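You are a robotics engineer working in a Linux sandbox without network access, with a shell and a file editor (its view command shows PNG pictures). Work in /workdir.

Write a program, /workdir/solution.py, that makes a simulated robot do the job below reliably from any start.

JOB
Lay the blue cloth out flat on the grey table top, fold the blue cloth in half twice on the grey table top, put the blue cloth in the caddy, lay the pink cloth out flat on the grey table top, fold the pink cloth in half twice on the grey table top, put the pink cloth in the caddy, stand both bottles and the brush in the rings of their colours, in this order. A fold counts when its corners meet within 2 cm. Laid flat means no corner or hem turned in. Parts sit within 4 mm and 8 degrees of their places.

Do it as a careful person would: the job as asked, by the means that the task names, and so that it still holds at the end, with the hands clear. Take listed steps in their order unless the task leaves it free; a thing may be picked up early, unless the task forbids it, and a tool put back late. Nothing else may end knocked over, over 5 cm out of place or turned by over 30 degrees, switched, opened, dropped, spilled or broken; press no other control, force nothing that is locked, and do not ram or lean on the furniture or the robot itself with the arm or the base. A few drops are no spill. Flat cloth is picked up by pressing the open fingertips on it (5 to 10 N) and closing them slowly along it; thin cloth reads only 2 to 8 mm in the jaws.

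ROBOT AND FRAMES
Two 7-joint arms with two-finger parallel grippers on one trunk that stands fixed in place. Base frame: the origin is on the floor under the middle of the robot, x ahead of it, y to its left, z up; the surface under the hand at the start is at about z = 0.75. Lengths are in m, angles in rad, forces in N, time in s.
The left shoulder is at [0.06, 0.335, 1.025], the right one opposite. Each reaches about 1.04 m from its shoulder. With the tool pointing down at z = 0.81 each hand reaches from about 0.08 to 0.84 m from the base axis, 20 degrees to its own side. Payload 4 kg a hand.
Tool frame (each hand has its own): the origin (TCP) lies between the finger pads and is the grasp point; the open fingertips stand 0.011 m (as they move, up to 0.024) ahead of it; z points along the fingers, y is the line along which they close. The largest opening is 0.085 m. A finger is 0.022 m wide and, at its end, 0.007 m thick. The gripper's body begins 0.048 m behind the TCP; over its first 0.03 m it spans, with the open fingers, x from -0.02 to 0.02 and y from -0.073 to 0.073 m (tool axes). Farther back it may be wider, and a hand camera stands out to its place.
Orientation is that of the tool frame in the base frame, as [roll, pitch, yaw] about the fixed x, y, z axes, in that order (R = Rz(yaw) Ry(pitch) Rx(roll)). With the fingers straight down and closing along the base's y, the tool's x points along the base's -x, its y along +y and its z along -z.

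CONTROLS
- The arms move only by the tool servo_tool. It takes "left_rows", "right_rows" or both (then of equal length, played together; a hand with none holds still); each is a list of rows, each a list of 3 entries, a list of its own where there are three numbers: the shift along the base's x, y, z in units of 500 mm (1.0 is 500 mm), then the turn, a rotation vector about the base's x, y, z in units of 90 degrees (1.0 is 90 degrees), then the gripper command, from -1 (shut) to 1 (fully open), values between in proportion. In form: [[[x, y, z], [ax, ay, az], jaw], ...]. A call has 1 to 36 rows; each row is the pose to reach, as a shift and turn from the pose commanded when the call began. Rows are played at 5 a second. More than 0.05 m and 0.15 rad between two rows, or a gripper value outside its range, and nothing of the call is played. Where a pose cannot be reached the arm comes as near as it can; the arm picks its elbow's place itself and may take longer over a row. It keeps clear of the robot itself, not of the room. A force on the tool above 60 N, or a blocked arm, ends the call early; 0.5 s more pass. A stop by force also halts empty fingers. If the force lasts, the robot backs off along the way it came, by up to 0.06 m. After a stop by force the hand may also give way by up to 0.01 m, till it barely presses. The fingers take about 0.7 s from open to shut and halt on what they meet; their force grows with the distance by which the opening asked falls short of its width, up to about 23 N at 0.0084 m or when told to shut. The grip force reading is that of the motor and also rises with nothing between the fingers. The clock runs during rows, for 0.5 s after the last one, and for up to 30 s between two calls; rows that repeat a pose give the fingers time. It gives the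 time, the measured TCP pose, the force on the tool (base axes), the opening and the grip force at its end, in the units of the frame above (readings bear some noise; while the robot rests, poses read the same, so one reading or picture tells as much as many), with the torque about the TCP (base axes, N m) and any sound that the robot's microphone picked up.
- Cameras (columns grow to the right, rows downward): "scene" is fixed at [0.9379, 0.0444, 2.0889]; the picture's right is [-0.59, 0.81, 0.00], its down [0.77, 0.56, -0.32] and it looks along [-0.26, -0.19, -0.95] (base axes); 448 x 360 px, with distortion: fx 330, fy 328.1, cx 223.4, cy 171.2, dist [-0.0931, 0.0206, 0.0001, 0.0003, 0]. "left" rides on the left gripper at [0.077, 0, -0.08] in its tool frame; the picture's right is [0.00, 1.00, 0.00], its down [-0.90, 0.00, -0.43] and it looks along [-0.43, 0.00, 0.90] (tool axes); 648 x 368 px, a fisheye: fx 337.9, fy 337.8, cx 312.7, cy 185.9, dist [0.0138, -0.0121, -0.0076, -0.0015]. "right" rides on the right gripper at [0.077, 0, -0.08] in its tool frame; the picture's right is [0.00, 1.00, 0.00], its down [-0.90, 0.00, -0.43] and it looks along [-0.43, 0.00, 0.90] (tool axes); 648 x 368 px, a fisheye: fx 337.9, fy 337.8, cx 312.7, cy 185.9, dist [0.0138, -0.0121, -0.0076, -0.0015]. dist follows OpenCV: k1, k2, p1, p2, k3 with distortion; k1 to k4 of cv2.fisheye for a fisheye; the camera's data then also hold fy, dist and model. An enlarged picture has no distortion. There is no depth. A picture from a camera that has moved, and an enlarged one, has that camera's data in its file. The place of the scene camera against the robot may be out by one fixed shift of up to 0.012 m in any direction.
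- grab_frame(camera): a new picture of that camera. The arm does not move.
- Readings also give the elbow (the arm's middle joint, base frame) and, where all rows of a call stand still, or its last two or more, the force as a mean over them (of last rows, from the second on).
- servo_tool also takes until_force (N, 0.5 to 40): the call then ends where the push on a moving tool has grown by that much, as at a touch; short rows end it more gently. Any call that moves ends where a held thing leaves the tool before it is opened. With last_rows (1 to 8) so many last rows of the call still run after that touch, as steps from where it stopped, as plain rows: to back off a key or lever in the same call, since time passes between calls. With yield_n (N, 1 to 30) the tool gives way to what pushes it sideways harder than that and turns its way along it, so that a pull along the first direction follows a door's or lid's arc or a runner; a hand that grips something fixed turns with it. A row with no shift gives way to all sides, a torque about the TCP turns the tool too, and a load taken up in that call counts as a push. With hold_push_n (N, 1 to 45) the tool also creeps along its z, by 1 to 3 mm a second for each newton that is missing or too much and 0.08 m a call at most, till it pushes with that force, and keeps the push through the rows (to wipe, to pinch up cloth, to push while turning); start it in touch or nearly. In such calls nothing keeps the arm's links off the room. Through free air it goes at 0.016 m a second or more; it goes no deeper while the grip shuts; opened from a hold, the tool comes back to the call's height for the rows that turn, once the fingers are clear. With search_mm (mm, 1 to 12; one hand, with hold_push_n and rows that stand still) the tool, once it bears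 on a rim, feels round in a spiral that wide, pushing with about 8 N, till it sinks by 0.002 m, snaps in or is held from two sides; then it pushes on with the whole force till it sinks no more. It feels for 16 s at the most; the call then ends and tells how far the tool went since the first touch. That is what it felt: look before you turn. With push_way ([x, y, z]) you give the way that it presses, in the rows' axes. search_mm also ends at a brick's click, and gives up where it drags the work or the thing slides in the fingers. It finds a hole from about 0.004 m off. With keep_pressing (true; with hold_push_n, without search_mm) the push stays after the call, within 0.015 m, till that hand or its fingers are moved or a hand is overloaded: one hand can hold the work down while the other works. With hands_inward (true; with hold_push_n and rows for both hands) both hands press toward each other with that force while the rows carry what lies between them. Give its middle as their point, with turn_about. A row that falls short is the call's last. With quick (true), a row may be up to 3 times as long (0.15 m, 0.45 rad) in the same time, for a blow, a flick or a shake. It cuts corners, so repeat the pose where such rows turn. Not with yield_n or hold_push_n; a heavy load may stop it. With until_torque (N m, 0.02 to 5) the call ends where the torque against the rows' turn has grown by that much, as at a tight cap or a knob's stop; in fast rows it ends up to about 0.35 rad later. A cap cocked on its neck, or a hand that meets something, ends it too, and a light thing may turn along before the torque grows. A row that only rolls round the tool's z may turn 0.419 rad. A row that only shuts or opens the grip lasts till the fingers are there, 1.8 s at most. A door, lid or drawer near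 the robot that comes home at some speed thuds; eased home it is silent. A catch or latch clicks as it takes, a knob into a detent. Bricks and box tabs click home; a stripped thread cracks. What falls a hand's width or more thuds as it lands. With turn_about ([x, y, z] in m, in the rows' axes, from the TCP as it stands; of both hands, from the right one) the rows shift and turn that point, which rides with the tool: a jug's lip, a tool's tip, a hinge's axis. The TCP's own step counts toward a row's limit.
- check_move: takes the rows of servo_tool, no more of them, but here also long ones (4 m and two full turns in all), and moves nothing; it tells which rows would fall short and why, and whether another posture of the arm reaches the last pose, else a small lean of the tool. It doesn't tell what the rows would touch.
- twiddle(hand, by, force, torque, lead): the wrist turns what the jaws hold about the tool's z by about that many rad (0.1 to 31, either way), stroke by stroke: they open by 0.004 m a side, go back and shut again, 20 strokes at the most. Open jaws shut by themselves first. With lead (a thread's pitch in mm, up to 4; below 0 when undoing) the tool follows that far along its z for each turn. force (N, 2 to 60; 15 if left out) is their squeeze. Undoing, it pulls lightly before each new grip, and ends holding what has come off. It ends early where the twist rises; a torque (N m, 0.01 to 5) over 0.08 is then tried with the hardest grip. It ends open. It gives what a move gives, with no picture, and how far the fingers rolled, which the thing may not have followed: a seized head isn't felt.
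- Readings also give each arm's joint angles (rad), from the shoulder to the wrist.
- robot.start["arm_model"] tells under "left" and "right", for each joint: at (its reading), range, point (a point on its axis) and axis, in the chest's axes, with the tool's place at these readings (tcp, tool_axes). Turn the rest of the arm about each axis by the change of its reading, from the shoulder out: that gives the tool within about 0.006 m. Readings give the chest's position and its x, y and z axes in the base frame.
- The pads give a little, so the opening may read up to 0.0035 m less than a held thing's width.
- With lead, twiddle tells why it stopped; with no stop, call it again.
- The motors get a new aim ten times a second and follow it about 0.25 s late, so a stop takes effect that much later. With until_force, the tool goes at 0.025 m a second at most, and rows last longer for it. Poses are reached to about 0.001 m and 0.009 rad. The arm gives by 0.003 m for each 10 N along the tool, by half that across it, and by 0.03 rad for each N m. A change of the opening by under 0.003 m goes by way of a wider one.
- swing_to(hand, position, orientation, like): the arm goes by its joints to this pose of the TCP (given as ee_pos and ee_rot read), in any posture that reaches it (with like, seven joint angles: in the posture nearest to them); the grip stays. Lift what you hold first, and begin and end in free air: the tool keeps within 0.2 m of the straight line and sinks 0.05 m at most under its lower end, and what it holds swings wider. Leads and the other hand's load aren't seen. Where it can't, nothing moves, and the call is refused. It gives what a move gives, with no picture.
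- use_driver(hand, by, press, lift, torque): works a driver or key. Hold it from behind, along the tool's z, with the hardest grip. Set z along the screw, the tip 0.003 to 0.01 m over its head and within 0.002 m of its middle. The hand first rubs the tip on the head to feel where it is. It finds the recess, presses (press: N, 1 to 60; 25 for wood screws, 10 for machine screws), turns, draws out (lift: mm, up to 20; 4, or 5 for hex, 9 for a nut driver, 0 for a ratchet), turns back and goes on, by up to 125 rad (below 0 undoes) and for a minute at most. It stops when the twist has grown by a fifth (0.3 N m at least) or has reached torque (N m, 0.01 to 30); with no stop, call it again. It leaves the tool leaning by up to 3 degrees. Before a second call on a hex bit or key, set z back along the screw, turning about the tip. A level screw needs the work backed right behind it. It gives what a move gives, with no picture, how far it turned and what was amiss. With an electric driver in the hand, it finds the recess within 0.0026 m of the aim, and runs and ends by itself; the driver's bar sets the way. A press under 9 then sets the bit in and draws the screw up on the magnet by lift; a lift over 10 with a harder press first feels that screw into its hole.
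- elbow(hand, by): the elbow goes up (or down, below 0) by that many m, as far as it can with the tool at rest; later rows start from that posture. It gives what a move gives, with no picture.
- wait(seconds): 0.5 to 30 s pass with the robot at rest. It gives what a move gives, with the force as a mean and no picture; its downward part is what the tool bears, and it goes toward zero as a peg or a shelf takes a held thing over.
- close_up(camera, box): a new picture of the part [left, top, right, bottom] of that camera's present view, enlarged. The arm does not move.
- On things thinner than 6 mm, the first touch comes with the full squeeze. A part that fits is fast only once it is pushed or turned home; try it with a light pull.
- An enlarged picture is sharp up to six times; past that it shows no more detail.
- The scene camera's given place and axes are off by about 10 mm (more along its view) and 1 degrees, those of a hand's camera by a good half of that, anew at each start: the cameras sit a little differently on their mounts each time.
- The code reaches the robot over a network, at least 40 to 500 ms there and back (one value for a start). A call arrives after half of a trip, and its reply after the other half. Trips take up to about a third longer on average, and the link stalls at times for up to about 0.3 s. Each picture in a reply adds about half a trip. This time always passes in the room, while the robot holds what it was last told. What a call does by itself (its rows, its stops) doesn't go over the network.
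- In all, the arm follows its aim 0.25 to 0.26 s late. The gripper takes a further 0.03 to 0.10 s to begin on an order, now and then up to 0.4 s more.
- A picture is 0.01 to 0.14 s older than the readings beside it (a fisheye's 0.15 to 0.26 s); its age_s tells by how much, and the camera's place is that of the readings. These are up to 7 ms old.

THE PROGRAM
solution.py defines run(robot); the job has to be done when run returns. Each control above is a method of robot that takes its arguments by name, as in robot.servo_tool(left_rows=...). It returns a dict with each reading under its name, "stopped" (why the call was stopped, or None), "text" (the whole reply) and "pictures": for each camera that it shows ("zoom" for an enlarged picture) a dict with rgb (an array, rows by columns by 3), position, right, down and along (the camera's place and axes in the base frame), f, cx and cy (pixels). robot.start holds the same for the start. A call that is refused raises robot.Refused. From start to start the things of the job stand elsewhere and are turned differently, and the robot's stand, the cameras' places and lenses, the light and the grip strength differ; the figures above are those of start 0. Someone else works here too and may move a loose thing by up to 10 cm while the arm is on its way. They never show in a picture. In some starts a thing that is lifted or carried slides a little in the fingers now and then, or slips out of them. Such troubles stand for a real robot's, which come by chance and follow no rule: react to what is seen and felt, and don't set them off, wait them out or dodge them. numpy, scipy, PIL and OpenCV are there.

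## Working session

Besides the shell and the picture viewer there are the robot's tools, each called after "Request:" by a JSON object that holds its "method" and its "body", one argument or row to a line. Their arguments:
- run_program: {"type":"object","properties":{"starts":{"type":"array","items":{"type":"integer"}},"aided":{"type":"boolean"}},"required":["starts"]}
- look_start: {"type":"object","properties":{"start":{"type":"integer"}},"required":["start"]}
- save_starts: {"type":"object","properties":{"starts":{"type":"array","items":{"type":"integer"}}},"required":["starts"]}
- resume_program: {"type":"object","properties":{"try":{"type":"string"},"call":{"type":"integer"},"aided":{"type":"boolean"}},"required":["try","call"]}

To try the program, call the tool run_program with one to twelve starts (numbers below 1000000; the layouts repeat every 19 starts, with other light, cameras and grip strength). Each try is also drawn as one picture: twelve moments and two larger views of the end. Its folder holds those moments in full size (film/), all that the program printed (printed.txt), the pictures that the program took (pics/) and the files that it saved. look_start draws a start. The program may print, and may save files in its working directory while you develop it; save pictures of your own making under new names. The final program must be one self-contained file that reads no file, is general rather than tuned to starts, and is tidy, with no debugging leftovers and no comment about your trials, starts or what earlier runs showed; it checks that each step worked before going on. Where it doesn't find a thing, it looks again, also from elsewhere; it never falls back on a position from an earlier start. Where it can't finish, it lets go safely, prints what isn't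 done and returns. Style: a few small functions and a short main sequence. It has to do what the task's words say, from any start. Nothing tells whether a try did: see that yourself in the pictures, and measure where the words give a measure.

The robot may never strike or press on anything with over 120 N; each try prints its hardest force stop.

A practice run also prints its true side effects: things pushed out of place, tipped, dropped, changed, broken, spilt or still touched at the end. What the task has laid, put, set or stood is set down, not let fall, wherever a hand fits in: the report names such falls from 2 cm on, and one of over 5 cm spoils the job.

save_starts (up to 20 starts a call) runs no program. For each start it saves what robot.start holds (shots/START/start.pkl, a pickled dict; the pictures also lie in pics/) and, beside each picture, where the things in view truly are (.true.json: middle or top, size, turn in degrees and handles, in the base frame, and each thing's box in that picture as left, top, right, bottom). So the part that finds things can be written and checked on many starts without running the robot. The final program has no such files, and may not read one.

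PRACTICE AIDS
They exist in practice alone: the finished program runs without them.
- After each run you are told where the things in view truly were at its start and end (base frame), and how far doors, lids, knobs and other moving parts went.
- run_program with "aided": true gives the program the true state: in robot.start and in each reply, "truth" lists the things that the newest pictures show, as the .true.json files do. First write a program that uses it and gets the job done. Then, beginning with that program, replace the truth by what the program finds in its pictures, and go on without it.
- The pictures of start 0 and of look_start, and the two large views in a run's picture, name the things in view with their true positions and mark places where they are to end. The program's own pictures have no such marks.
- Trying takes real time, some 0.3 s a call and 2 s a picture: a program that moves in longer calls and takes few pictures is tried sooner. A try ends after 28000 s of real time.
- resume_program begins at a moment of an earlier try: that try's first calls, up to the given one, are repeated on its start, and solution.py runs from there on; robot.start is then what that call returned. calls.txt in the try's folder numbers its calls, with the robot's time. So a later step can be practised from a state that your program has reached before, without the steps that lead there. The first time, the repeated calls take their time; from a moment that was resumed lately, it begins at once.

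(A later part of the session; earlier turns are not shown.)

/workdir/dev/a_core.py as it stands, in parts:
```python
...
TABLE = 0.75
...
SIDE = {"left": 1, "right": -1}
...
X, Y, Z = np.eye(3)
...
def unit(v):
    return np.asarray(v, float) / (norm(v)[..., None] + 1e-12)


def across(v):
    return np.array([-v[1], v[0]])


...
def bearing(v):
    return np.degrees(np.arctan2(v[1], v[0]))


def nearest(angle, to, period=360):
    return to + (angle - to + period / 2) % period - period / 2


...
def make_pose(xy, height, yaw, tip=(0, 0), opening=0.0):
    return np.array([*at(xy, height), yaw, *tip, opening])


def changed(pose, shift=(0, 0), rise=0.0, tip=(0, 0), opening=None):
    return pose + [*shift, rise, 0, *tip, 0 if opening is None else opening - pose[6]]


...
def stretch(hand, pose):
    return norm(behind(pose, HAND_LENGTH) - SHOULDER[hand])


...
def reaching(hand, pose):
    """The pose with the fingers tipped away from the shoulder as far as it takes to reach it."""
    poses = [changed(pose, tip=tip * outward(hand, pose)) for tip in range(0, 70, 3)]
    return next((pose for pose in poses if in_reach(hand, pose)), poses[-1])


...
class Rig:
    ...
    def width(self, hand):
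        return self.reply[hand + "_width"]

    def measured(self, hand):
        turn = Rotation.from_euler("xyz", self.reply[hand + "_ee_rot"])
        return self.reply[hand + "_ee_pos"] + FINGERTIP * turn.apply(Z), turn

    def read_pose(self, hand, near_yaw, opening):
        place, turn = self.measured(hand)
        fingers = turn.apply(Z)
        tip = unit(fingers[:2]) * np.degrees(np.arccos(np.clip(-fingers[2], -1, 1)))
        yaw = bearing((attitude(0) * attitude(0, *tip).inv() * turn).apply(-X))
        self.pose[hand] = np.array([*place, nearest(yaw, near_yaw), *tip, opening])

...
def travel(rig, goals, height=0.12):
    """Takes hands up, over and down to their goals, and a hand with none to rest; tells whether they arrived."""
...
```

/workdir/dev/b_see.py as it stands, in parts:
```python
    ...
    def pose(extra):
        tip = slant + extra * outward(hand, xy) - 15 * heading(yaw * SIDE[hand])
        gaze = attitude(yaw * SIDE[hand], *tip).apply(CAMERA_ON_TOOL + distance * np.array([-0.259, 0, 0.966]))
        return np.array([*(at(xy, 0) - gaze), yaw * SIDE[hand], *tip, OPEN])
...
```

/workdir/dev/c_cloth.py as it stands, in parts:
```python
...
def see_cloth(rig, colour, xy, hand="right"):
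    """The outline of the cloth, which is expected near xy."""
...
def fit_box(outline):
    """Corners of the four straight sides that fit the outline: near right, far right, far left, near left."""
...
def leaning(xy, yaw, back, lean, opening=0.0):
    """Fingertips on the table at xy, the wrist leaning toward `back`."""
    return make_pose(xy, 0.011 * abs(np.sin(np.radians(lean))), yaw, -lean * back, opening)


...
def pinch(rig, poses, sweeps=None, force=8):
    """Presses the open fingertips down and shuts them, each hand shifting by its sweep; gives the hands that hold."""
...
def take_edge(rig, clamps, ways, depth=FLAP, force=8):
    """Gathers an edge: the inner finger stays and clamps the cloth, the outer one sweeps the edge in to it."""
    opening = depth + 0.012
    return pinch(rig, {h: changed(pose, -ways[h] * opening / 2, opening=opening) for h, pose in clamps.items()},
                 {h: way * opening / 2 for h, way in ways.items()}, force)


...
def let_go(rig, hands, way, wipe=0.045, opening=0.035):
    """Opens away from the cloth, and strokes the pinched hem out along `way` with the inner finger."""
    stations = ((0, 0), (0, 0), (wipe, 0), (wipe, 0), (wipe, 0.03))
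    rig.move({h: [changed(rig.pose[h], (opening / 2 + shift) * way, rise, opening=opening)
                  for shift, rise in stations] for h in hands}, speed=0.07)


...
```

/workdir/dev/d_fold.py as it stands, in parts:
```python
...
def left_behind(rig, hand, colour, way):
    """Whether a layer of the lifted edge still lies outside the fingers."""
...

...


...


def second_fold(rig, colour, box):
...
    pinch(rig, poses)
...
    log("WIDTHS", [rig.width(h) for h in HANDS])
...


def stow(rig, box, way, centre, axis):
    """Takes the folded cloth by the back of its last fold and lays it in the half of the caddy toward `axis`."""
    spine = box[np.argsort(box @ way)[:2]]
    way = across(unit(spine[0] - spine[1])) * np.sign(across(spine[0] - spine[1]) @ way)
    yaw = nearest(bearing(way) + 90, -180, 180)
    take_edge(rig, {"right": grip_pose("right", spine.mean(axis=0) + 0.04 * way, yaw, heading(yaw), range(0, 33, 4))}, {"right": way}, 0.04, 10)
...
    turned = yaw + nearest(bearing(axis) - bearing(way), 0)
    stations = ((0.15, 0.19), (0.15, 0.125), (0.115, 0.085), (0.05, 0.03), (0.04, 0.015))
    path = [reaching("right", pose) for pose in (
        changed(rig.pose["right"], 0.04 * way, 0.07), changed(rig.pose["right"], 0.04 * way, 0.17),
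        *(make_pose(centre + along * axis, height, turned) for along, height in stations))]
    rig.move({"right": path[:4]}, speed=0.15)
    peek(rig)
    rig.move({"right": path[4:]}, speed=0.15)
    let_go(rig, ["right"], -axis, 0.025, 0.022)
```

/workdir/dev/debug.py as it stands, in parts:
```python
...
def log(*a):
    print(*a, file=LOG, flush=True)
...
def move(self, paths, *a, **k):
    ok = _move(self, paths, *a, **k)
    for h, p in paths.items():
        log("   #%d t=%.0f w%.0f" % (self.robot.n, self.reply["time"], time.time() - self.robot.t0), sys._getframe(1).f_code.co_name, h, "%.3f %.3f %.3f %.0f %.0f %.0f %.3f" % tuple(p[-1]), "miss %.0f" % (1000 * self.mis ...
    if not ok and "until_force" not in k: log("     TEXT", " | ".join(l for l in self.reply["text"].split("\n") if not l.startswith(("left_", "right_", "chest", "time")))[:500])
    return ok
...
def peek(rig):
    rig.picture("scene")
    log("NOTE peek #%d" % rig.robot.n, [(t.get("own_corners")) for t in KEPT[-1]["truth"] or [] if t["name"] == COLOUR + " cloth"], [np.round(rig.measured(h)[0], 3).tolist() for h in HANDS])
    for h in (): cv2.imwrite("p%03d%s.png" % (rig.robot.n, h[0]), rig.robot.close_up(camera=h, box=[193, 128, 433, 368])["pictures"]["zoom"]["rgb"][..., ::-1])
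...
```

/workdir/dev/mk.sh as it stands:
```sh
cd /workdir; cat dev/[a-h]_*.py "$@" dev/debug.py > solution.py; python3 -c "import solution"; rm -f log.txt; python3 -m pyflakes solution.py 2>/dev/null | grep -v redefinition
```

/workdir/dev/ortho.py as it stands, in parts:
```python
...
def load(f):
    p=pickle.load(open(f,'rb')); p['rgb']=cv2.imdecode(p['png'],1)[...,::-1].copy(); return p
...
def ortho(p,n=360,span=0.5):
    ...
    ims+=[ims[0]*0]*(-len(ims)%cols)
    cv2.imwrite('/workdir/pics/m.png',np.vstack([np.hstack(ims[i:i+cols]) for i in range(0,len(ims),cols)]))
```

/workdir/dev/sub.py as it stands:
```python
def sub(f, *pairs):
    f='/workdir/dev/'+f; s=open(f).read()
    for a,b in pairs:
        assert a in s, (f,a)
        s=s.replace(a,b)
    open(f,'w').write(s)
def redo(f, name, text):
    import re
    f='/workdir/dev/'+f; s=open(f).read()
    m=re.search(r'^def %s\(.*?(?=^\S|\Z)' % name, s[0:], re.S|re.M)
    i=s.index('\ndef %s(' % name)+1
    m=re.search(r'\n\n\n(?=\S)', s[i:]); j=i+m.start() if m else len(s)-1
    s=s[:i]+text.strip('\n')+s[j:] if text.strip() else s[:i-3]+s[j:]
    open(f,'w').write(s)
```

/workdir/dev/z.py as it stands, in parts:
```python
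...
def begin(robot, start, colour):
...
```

```bash
cd /workdir; python3 dev/brief.py; grep -E "SEEN|TEXT" runs/021*/log.txt | cut -c1-400; python3 - <<'E'
import sys; sys.path.insert(0,'/workdir/dev')
from sub import *
f='d_fold.py'
redo(f,'second_fold','''
# The second fold's path: how far along its way, and how high.
OVER = ((-0.02, 0.09), (-0.115, 0.135), (-0.115, 0.135), (-0.05, 0.09), (0.03, 0.025), (0.05, 0.012))


def ridge_plans(ends):
    """Ways to pinch both ends of a line, closing across it, and to lay it over to one side."""
    for spots, side, lean in itertools.product((ends, ends[::-1]), (1, -1), (10, 4, 16, -2, 22, -8, 28, -14, 34)):
        backs = unit(spots - spots[::-1])
        poses = {h: leaning(xy, nearest(bearing(-back), 140 * SIDE[h]), back, angle, RIDGE)
                 for h, xy, back, angle in zip(HANDS, spots, backs, (lean, 20 - lean))}
        way = side * across(backs[0])
        yield max(0.68, *(stretch(h, changed(poses[h], along * way, height))
                          for h in HANDS for along, height in (*OVER, (0.1, 0.03)))), poses, way


def second_fold(rig, colour, box):
    """Lifts the strip by its middle till both halves hang, and lays them down sideways."""
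    ends = (box[[0, 1]] + box[[3, 2]]) / 2
    inward = across(unit(box[2] - box[1]))
    ends = ends[1] + np.outer([(ends[0] - ends[1]) @ inward - 0.011, 0.018], inward)
    worst, poses, way = min(ridge_plans(ends), key=lambda plan: plan[0])
    log("NOTE plan %.3f" % worst)
    pinch(rig, poses)
    shut = {h: changed(pose, opening=0) for h, pose in poses.items()}
    rig.move({h: [changed(pose, rise=0.06)] for h, pose in shut.items()}, speed=0.08)
    far = max(HANDS, key=lambda h: poses[h][0])
    rig.move({far: [changed(shut[far], rise=height, opening=opening)
                    for height, opening in ((0.045, 0), (0.045, 0.035), (0.022, 0.035))]}, speed=0.05)
    snap(rig, far)
    rig.move({far: [changed(shut[far], rise=0.022)]}, speed=0.05)
    log("WIDTHS", [rig.width(h) for h in HANDS])
    snap(rig, far)
    shut[far] = changed(shut[far], rise=-0.015)
    def path(part):
        return {h: [reaching(h, changed(pose, along * way, max(height, 0.012 + (0.015 if h == far else 0)))) for along, height in part] for h, pose in shut.items()}
    rig.move(path(OVER[:3]), speed=0.12)
    peek(rig); snap(rig, far)
    rig.move(path(OVER[3:]), speed=0.12)
    let_go(rig, HANDS, way, 0.035)
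''')
open('/workdir/dev/debug.py','a').write('''def snap(rig, h):
    cv2.imwrite("p%03d%s.png" % (rig.robot.n, h[0]), rig.robot.close_up(camera=h, box=[193, 100, 433, 340])["pictures"]["zoom"]["rgb"][..., ::-1])
''')
sub(f,('''    turned = yaw +''','''    snap(rig, "right")
    turned = yaw +'''),('+ 0.025 * way, yaw','+ 0.04 * way, yaw'),('way}, 0.025, 10','way}, 0.04, 10'))
E
cat > dev/x.py <<'E'
RIDGE = 0.04
def run(robot):
    rig, caddy, place, colour = begin(robot, 17, "pink"); axis = X[:2] * (1 if colour == "blue" else -1)
    strip = fit_box(see_cloth(rig, colour, place + [0.065, 0]))
    second_fold(rig, colour, strip)
    box = fit_box(see_cloth(rig, colour, place + [0.065, 0]))
    stow(rig, box, -WAY, caddy, axis)
    see_cloth(rig, colour, caddy + 0.08 * axis)
E
sed -i 's/    log("NOTE plan %.3f" % worst)/    log("NOTE plan %.3f" % worst); globals()["WAY"] = way/' dev/d_fold.py
sh dev/mk.sh dev/z.py dev/x.py
```

```text
021_start0 
  blue t=256 #3:100{97 z17} 1#10:100{97 z11} 2#17:100{97 z11}
SEEN k000 #3 t=256 blue cover 1.00 [[263, 260, 259, 260], [8, 3, 12, 3], 8] [[0.63, -0.236, 0.751], [0.376, -0.192, 0.751], [0.407, 0.056, 0.761], [0.651, 0.016, 0.762]] 0.97 0.767
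SEEN k001 #10 t=274 blue cover 1.00 [[261, 262, 260, 259], [8, 3, 8, 2], 6] [[0.63, -0.235, 0.751], [0.376, -0.192, 0.751], [0.408, 0.056, 0.761], [0.657, 0.021, 0.753]] 0.97 0.761
SEEN k002 #17 t=292 blue cover 1.01 [[263, 260, 259, 261], [11, 3, 8, 3], 7] [[0.626, -0.238, 0.751], [0.376, -0.197, 0.751], [0.403, 0.054, 0.761], [0.652, 0.018, 0.752]] 0.97 0.761
```

Request:
{"method": "resume_program", "body": {
  "try": "019_start17",
  "call": 201,
  "aided": true
}}

```text
start 17: the program ran to its end; ended at 457 s after 32 calls; force stops 0; side effects: none; picture: runs/022_start17/film.png
truly, at the start (base frame, m): blue cloth middle [0.462, 0.152, 0.769], its own corners [[0.467, 0.151, 0.751], [0.438, 0.047, 0.751], [0.422, 0.152, 0.788], [0.515, 0.243, 0.751]], 29% lying open; grey table top top [0.75, -0.1, 0.75], turned 90.0 degrees; caddy top [0.572, -0.365, 0.754], turned -90.0 degrees; pink cloth middle [0.707, 0.271, 0.764], its own corners [[0.636, 0.296, 0.751], [0.669, 0.22, 0.751], [0.824, 0.213, 0.751], [0.774, 0.331, 0.754]], 30% lying open; spray bottle middle [0.643, -0.622, 0.81], turned -48.0 degrees; polish bottle middle [0.554, -0.549, 0.795], turned 94.0 degrees; dusting brush middle [0.434, -0.61, 0.798], turned -9.0 degrees; panel caddy middle [0.572, -0.388, 0.77], turned -90.0 degrees
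truly, at the end (base frame, m): blue cloth middle [0.645, -0.367, 0.763], its own corners [[0.71, -0.309, 0.757], [0.585, -0.369, 0.771], [0.721, -0.317, 0.771], [0.72, -0.317, 0.758]], 23% lying open; grey table top top [0.75, -0.1, 0.75], turned 90.0 degrees; caddy top [0.571, -0.376, 0.754], turned -91.0 degrees; pink cloth middle [0.492, -0.365, 0.762], its own corners [[0.417, -0.317, 0.762], [0.454, -0.306, 0.758], [0.432, -0.303, 0.755], [0.42, -0.316, 0.759]], 26% lying open; spray bottle middle [0.643, -0.622, 0.81], turned -48.0 degrees; polish bottle middle [0.554, -0.549, 0.795], turned 94.0 degrees; dusting brush middle [0.434, -0.61, 0.798], turned -9.0 degrees; panel caddy middle [0.57, -0.4, 0.77], turned -91.0 degrees
```

```bash
cd /workdir; sed -i 's/17, "pink"/2, "blue"/' dev/x.py; sh dev/mk.sh dev/z.py dev/x.py
```

```text
(no output)
```

Request:
{"method": "resume_program", "body": {
  "try": "019_start2",
  "call": 89,
  "aided": true
}}

```text
start 2: the program ran to its end; ended at 224 s after 32 calls; force stops 0; side effects: none; picture: runs/023_start2/film.png
truly, at the start (base frame, m): blue cloth middle [0.361, 0.48, 0.768], its own corners [[0.378, 0.494, 0.751], [0.392, 0.423, 0.761], [0.373, 0.483, 0.801], [0.404, 0.559, 0.751]], 27% lying open; grey table top top [0.65, 0.1, 0.75], turned 90.0 degrees; caddy top [0.472, -0.165, 0.754], turned -90.0 degrees; pink cloth middle [0.599, 0.326, 0.767], its own corners [[0.555, 0.405, 0.751], [0.559, 0.308, 0.751], [0.698, 0.228, 0.751], [0.672, 0.368, 0.757]], 28% lying open; spray bottle middle [0.287, -0.34, 0.81], turned -95.0 degrees; polish bottle middle [0.52, -0.365, 0.795], turned 34.0 degrees; dusting brush middle [0.481, -0.429, 0.798], turned 127.0 degrees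; panel caddy middle [0.472, -0.188, 0.77], turned -90.0 degrees
truly, at the end (base frame, m): blue cloth middle [0.545, -0.17, 0.762], its own corners [[0.592, -0.096, 0.756], [0.61, -0.127, 0.756], [0.628, -0.128, 0.756], [0.626, -0.14, 0.764]], 26% lying open; grey table top top [0.65, 0.1, 0.75], turned 90.0 degrees; caddy top [0.472, -0.165, 0.754], turned -90.0 degrees; pink cloth middle [0.614, 0.537, 0.766], its own corners [[0.642, 0.499, 0.751], [0.703, 0.581, 0.754], [0.512, 0.525, 0.769], [0.599, 0.567, 0.76]], 23% lying open; spray bottle middle [0.287, -0.34, 0.81], turned -95.0 degrees; polish bottle middle [0.52, -0.365, 0.795], turned 34.0 degrees; dusting brush middle [0.481, -0.429, 0.798], turned 127.0 degrees; panel caddy middle [0.472, -0.188, 0.77], turned -90.0 degrees
```

```bash
cd /workdir; python3 dev/brief.py 02[23]; grep -hE "SEEN|peek|TEXT" runs/02[23]*/log.txt | cut -c1-230
cat > dev/all.py <<'E'
import sys; sys.path.insert(0,'/workdir/dev')
from ortho import *
cols,n,span=int(sys.argv[1]),int(sys.argv[2]),float(sys.argv[3]); ims=[]
for d in sys.argv[4:]:
    items=[]
    for f in glob.glob(d+'/k*.pkl'):
        p=load(f)
        if 'centre' in p: items.append((p['call'],ortho(p,n,span),os.path.basename(f)[:-4]+' '+p.get('note','')))
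    for f in glob.glob(d+'/p[0-9]*.png'): items.append((int(os.path.basename(f)[1:4]),cv2.resize(cv2.imread(f),(n,n),interpolation=cv2.INTER_AREA),os.path.basename(f)[:-4]))
    for _,m,t in sorted(items,key=lambda i:i[0]): cv2.putText(m,d.split('/')[-1].replace('start','')+' '+t,(3,12),0,0.42,(0,255,0),1); ims.append(m)
    ims+=[ims[0]*0]*(-len(ims)%cols)
cv2.imwrite('/workdir/pics/m.png',np.vstack([np.hstack(ims[i:i+cols]) for i in range(0,len(ims),cols)]))
E
python3 dev/all.py 7 270 0.32 runs/02[123]*
```

```text
022_start17 
  pink t=407 #3:50{F1 5,13} (plan 0.680) w2.1,5.4 w2.1,2.8 2#20:25{F2 26/25} w1.8 4#32:27{F2 39/39}
023_start2 
  blue t=167 #3:51{F1 14,12} (plan 0.680) w2.4,3.0 w2.9,3.0 2#20:27{F2 38/38} w2.7 4#32:27{F2 56/56}
SEEN k000 #3 t=407 pink cover 0.50 [[125, 256, 133, 270], [5, 1, 6, 4], 9] [[0.672, 0.045, 0.752], [0.668, 0.047, 0.753], [0.644, -0.202, 0.763], [0.639, -0.204, 0.751]] 0.48 0.765
NOTE peek #14 [[[0.653, 0.066, 0.781], [0.642, 0.055, 0.794], [0.666, 0.026, 0.784], [0.661, 0.042, 0.777]]] [[0.557, 0.052, 0.891], [0.654, 0.039, 0.875]]
SEEN k002 #20 t=436 pink cover 0.25 [[131, 143, 127, 127], [6, 2, 4, 6], 5] [[0.664, -0.038, 0.755], [0.66, -0.062, 0.756], [0.664, -0.049, 0.751], [0.656, -0.037, 0.751]] 0.25 0.778
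NOTE peek #27 [[[0.403, -0.32, 0.755], [0.413, -0.314, 0.778], [0.433, -0.302, 0.756], [0.424, -0.314, 0.755]]] [[0.518, 0.165, 1.011], [0.422, -0.363, 0.875]]
SEEN k004 #32 t=457 pink cover 0.27 [[131, 121, 163, 130], [3, 8, 7, 11], 8] [[0.417, -0.317, 0.762], [0.454, -0.306, 0.758], [0.432, -0.303, 0.755], [0.42, -0.316, 0.759]] 0.26 0.792
SEEN k000 #3 t=167 blue cover 0.51 [[128, 261, 133, 265], [2, 3, 1, 2], 5] [[0.658, 0.04, 0.757], [0.624, 0.299, 0.752], [0.638, 0.299, 0.751], [0.648, 0.036, 0.752]] 0.51 0.764
NOTE peek #14 [[[0.654, 0.027, 0.786], [0.644, 0.042, 0.786], [0.645, 0.038, 0.764], [0.635, 0.03, 0.768]]] [[0.632, 0.052, 0.871], [0.532, 0.046, 0.889]]
SEEN k002 #20 t=201 blue cover 0.27 [[137, 155, 127, 128], [1, 17, 4, 2], 11] [[0.662, 0.14, 0.753], [0.643, 0.16, 0.75], [0.651, 0.131, 0.751], [0.644, 0.122, 0.751]] 0.26 0.775
NOTE peek #27 [[[0.652, -0.109, 0.79], [0.617, -0.125, 0.765], [0.63, -0.129, 0.754], [0.644, -0.145, 0.758]]] [[0.519, 0.365, 1.01], [0.621, -0.165, 0.875]]
SEEN k004 #32 t=224 blue cover 0.27 [[132, 142, 152, 124], [1, 8, 23, 7], 19] [[0.592, -0.096, 0.756], [0.61, -0.127, 0.756], [0.628, -0.128, 0.756], [0.626, -0.14, 0.764]] 0.26 0.784
```

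View /workdir/pics/m.png

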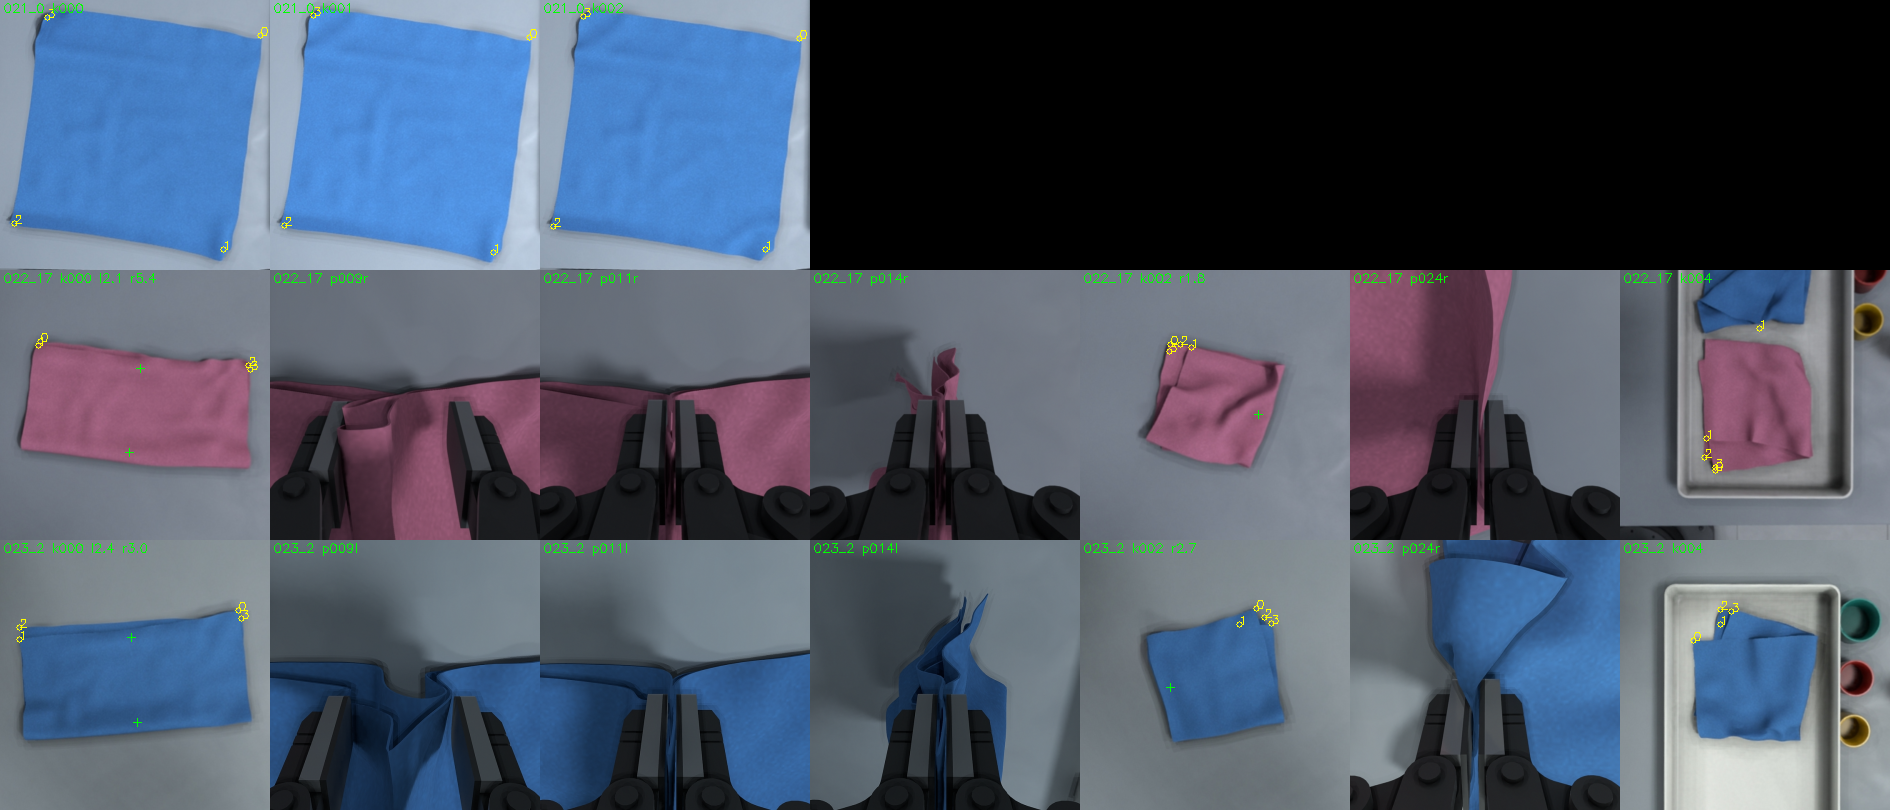

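```bash
cd /workdir; cat > dev/x.py <<'E'
RIDGE = 0.04
def press(rig, hand, xy, yaw, opening, force):
    p = make_pose(xy, 0.004, yaw, opening=opening)
    travel(rig, {hand: changed(p, rise=0.02)}, 0.03); rig.move({hand: [p]}, speed=0.05)
    rig.move({hand: [p] * 6}, hold_push_n=force)
    print("press", xy.round(3), opening, "tip %.1f" % (1000 * (rig.measured(hand)[0][2] - TABLE)), rig.reply[hand + "_wrist_force"], rig.reply[hand + "_torque"], rig.reply[hand + "_ee_rot"])
    rig.move({hand: [changed(p, rise=0.02)]}); rig.read_pose(hand, yaw, opening)
def sweep(rig, hand, edge, way, depth, tilt, force=10):
    yaw = nearest(bearing(way) + 90, 215 * SIDE[hand], 180)
    p = make_pose(edge + depth * way, 0.002, yaw, tilt * way)
    take_edge(rig, {hand: p}, {hand: way}, depth, force)
    log("NOTE tilt", tilt); left_behind(rig, hand, COLOUR, way); snap(rig, hand); peek(rig)
    rig.move({hand: [changed(p, rise=0.005)]}, speed=0.05); let_go(rig, [hand], -way, 0.03, 0.024)
def run(robot):
    rig, caddy, place, colour = begin(robot, 2, "blue")
    nr, fr, fl, nl = fit_box(see_cloth(rig, colour, place + [0.065, 0]))
    c = (nr + fl) / 2; u = unit(fl - fr); v = unit(nl - fl)
    for xy, o in ((c - [0.12, 0], 0.0), (c - [0.12, 0], 0.033), (c - [0.12, 0], 0.06), (c, 0.0), (c, 0.033)): press(rig, "left", xy, 180, o, 10)
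    sweep(rig, "left", fl + 0.02 * v, -u, 0.022, 5)
    sweep(rig, "right", fr + 0.02 * v, u, 0.022, 8)
E
sh dev/mk.sh dev/z.py dev/x.py
```

```text
(no output)
```

Request:
{"method": "resume_program", "body": {
  "try": "019_start2",
  "call": 89,
  "aided": true
}}

```text
start 2: the program ran to its end; ended at 220 s after 41 calls; force stops 0; side effects: none; picture: runs/024_start2/film.png
truly, at the start (base frame, m): blue cloth middle [0.361, 0.48, 0.768], its own corners [[0.378, 0.494, 0.751], [0.392, 0.423, 0.761], [0.373, 0.483, 0.801], [0.404, 0.559, 0.751]], 27% lying open; grey table top top [0.65, 0.1, 0.75], turned 90.0 degrees; caddy top [0.472, -0.165, 0.754], turned -90.0 degrees; pink cloth middle [0.599, 0.326, 0.767], its own corners [[0.555, 0.405, 0.751], [0.559, 0.308, 0.751], [0.698, 0.228, 0.751], [0.672, 0.368, 0.757]], 28% lying open; spray bottle middle [0.287, -0.34, 0.81], turned -95.0 degrees; polish bottle middle [0.52, -0.365, 0.795], turned 34.0 degrees; dusting brush middle [0.481, -0.429, 0.798], turned 127.0 degrees; panel caddy middle [0.472, -0.188, 0.77], turned -90.0 degrees
truly, at the end (base frame, m): blue cloth middle [0.58, 0.162, 0.753], its own corners [[0.654, 0.049, 0.756], [0.624, 0.289, 0.761], [0.637, 0.294, 0.751], [0.648, 0.042, 0.751]], 50% lying open; grey table top top [0.65, 0.1, 0.75], turned 90.0 degrees; caddy top [0.472, -0.165, 0.754], turned -90.0 degrees; pink cloth middle [0.614, 0.537, 0.766], its own corners [[0.642, 0.499, 0.751], [0.703, 0.581, 0.754], [0.512, 0.525, 0.769], [0.599, 0.567, 0.76]], 23% lying open; spray bottle middle [0.287, -0.34, 0.81], turned -95.0 degrees; polish bottle middle [0.52, -0.365, 0.795], turned 34.0 degrees; dusting brush middle [0.481,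 -0.429, 0.798], turned 127.0 degrees; panel caddy middle [0.472, -0.188, 0.77], turned -90.0 degrees
press [0.46  0.162] 0.0 tip -0.3 [-1.9, 1.3, 9.1] [0.02, 0.15, 0.02] [3.141, -0.005, 0.0]
press [0.46  0.162] 0.033 tip -0.8 [-1.6, 0.2, 9.7] [0.02, 0.1, -0.03] [-3.14, 0.0, 0.0]
press [0.46  0.162] 0.06 tip -5.4 [-2.5, 0.4, 11.4] [0.1, 0.12, 0.15] [3.14, -0.002, -0.002]
press [0.58  0.162] 0.0 tip 1.3 [-1.4, 0.5, 9.6] [0.03, 0.03, 0.03] [3.141, 0.002, 0.0]
press [0.58  0.162] 0.033 tip 0.5 [-2.4, -0.1, 9.9] [0.13, 0.1, -0.01] [3.14, -0.007, 0.0]
```

```bash
cd /workdir; python3 - <<'E'
s=open('dev/x.py').read()
s=s[:s.index('    for xy, o in')]+'''    for hand, corner, way, d in (("left", fl, unit(v - u), 0.022), ("right", fr, unit(v + u), 0.022)):
        yaw = nearest(bearing(way), 215 * SIDE[hand], 180)
        p = make_pose(corner + d * way, -0.005, yaw, opening=0.07)
        pinch(rig, {hand: p}); snap(rig, hand); rig.move({hand: [changed(rig.pose[hand], rise=0.02)]}); peek(rig)
        rig.move({hand: [changed(p, rise=0.012, opening=0), changed(p, rise=0.012, opening=0.04), changed(p, rise=0.05, opening=0.04)]}, speed=0.05)
    see_cloth(rig, colour, place + [0.065, 0])
'''
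open('dev/x.py','w').write(s)
E
sh dev/mk.sh dev/z.py dev/x.py
```

```text
(no output)
```

Request:
{"method": "resume_program", "body": {
  "try": "019_start2",
  "call": 89,
  "aided": true
}}

```text
start 2: the program ran to its end; ended at 205 s after 22 calls; force stops 0; side effects: none; picture: runs/025_start2/film.png
truly, at the start (base frame, m): blue cloth middle [0.361, 0.48, 0.768], its own corners [[0.378, 0.494, 0.751], [0.392, 0.423, 0.761], [0.373, 0.483, 0.801], [0.404, 0.559, 0.751]], 27% lying open; grey table top top [0.65, 0.1, 0.75], turned 90.0 degrees; caddy top [0.472, -0.165, 0.754], turned -90.0 degrees; pink cloth middle [0.599, 0.326, 0.767], its own corners [[0.555, 0.405, 0.751], [0.559, 0.308, 0.751], [0.698, 0.228, 0.751], [0.672, 0.368, 0.757]], 28% lying open; spray bottle middle [0.287, -0.34, 0.81], turned -95.0 degrees; polish bottle middle [0.52, -0.365, 0.795], turned 34.0 degrees; dusting brush middle [0.481, -0.429, 0.798], turned 127.0 degrees; panel caddy middle [0.472, -0.188, 0.77], turned -90.0 degrees
truly, at the end (base frame, m): blue cloth middle [0.582, 0.168, 0.755], its own corners [[0.648, 0.043, 0.756], [0.633, 0.298, 0.759], [0.641, 0.301, 0.752], [0.647, 0.043, 0.751]], 46% lying open; grey table top top [0.65, 0.1, 0.75], turned 90.0 degrees; caddy top [0.472, -0.165, 0.754], turned -90.0 degrees; pink cloth middle [0.614, 0.537, 0.766], its own corners [[0.642, 0.499, 0.751], [0.703, 0.581, 0.754], [0.512, 0.525, 0.769], [0.599, 0.567, 0.76]], 23% lying open; spray bottle middle [0.287, -0.34, 0.81], turned -95.0 degrees; polish bottle middle [0.52, -0.365, 0.795], turned 34.0 degrees; dusting brush middle [0.481, -0.429, 0.798], turned 127.0 degrees; panel caddy middle [0.472, -0.188,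 0.77], turned -90.0 degrees
```

```bash
cd /workdir; python3 dev/brief.py 02[45]; grep -hE "SEEN|peek|TEXT" runs/02[45]*/log.txt | cut -c1-230; python3 dev/all.py 4 400 0.32 runs/02[45]*
```

```text
024_start2 
  blue t=167 #3:51{F1 14,12} w0.4 (tilt 5) (behind left 970) w0.7 (tilt 8) (behind right 497)
025_start2 
  blue t=167 #3:51{F1 14,12} w2.8 w2.5 3#22:48{F1 11,5}
SEEN k000 #3 t=167 blue cover 0.51 [[128, 261, 133, 265], [2, 3, 1, 2], 5] [[0.658, 0.04, 0.757], [0.624, 0.299, 0.752], [0.638, 0.299, 0.751], [0.648, 0.036, 0.752]] 0.51 0.764
     TEXT left joints allow a turn about the tool's z of: [3.84, -3.665] | stopped in row 2 (left hand): the held thing left the tool; the commanded pose is now the measured one
NOTE peek #30 [[[0.658, 0.04, 0.757], [0.621, 0.273, 0.77], [0.636, 0.293, 0.751], [0.648, 0.036, 0.752]]] [[0.619, 0.272, 0.769], [0.518, -0.165, 1.01]]
NOTE peek #39 [[[0.651, 0.058, 0.763], [0.624, 0.289, 0.761], [0.637, 0.294, 0.751], [0.647, 0.049, 0.752]]] [[0.521, 0.365, 1.01], [0.628, 0.06, 0.768]]
SEEN k000 #3 t=167 blue cover 0.51 [[128, 261, 133, 265], [2, 3, 1, 2], 5] [[0.658, 0.04, 0.757], [0.624, 0.299, 0.752], [0.638, 0.299, 0.751], [0.648, 0.036, 0.752]] 0.51 0.764
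NOTE peek #10 [[[0.671, 0.073, 0.757], [0.625, 0.287, 0.812], [0.634, 0.296, 0.799], [0.662, 0.068, 0.751]]] [[0.621, 0.282, 0.791], [0.518, -0.165, 1.01]]
NOTE peek #18 [[[0.647, 0.048, 0.782], [0.634, 0.298, 0.758], [0.641, 0.301, 0.752], [0.647, 0.045, 0.755]]] [[0.521, 0.364, 1.011], [0.634, 0.052, 0.789]]
SEEN k003 #22 t=204 blue cover 0.48 [[130, 250, 126, 266], [9, 1, 1, 10], 9] [[0.648, 0.043, 0.756], [0.633, 0.298, 0.759], [0.641, 0.301, 0.752], [0.647, 0.043, 0.751]] 0.46 0.769
```

View /workdir/pics/m.png

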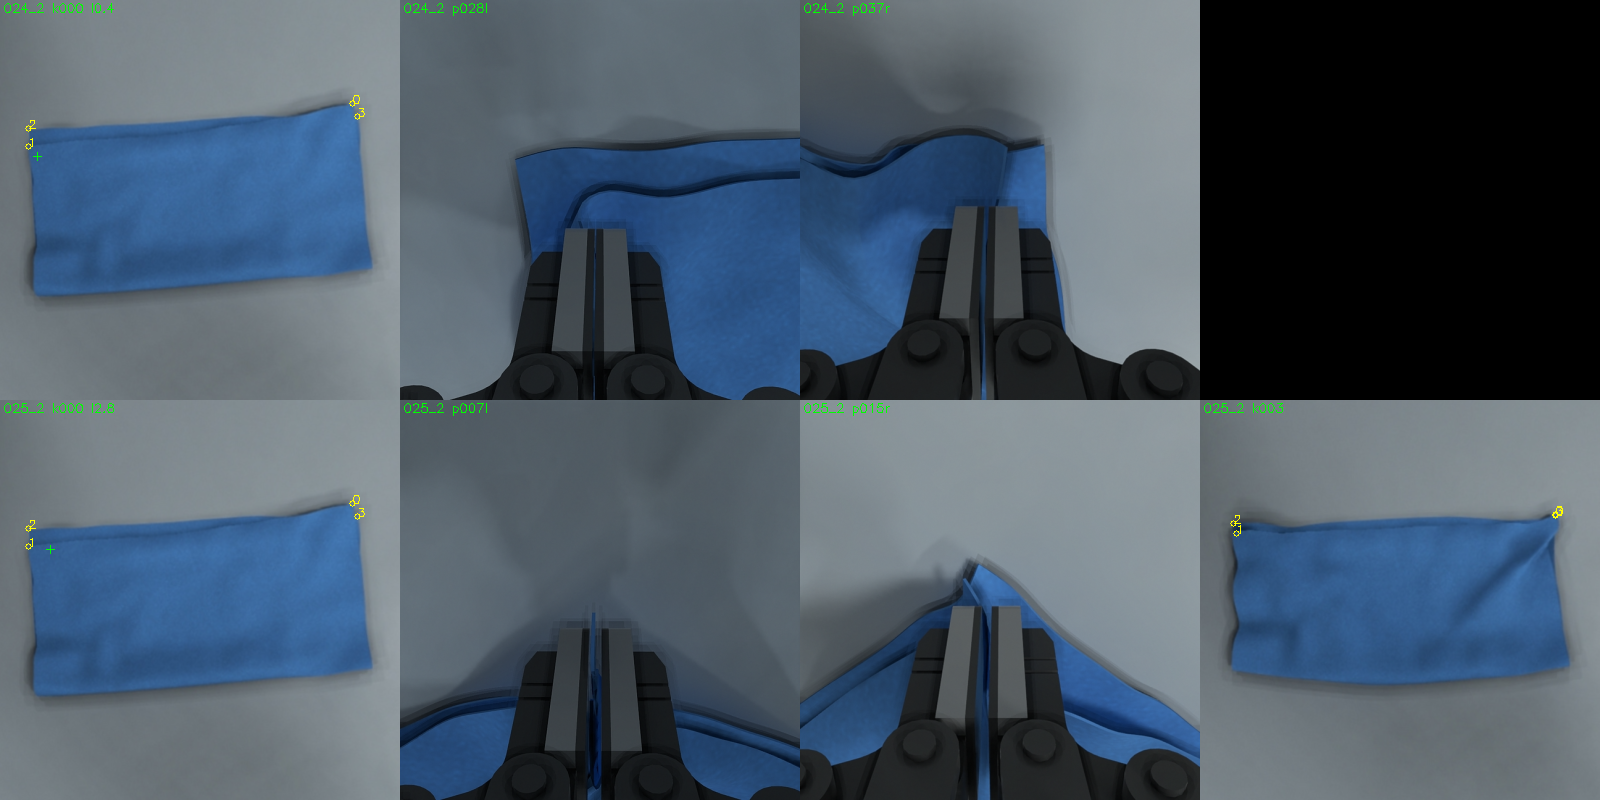

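```bash
cd /workdir; ls; ls dev runs | head -120; wc -l dev/*.py
```

```text
dev
pics
runs
shots
solution.py
start0
dev:
a_core.py
all.py
b_see.py
brief.py
c_cloth.py
d_fold.py
debug.py
last.sh
mk.sh
mont.py
old
ortho.py
sheet.py
show.sh
sub.py
x.py
z.py

runs:
002_start3
003_start0
004_start1
004_start5
004_start7
004_start8
005_start5
006_start5
007_start5
008_start5
009_start5
010_start0
010_start11
010_start16
010_start2
010_start5
010_start7
011_start2
012_start2
013_start2
014_start2
015_start2
016_start2
017_start2
018_start2
019_start0
019_start17
019_start2
019_start5
019_start6
019_start9
020_start0
021_start0
022_start17
023_start2
024_start2
025_start2
  196 dev/a_core.py
   12 dev/all.py
   90 dev/b_see.py
   23 dev/brief.py
  289 dev/c_cloth.py
  107 dev/d_fold.py
   73 dev/debug.py
   13 dev/mont.py
   27 dev/ortho.py
   11 dev/sheet.py
   14 dev/sub.py
   23 dev/x.py
   20 dev/z.py
  898 total
```

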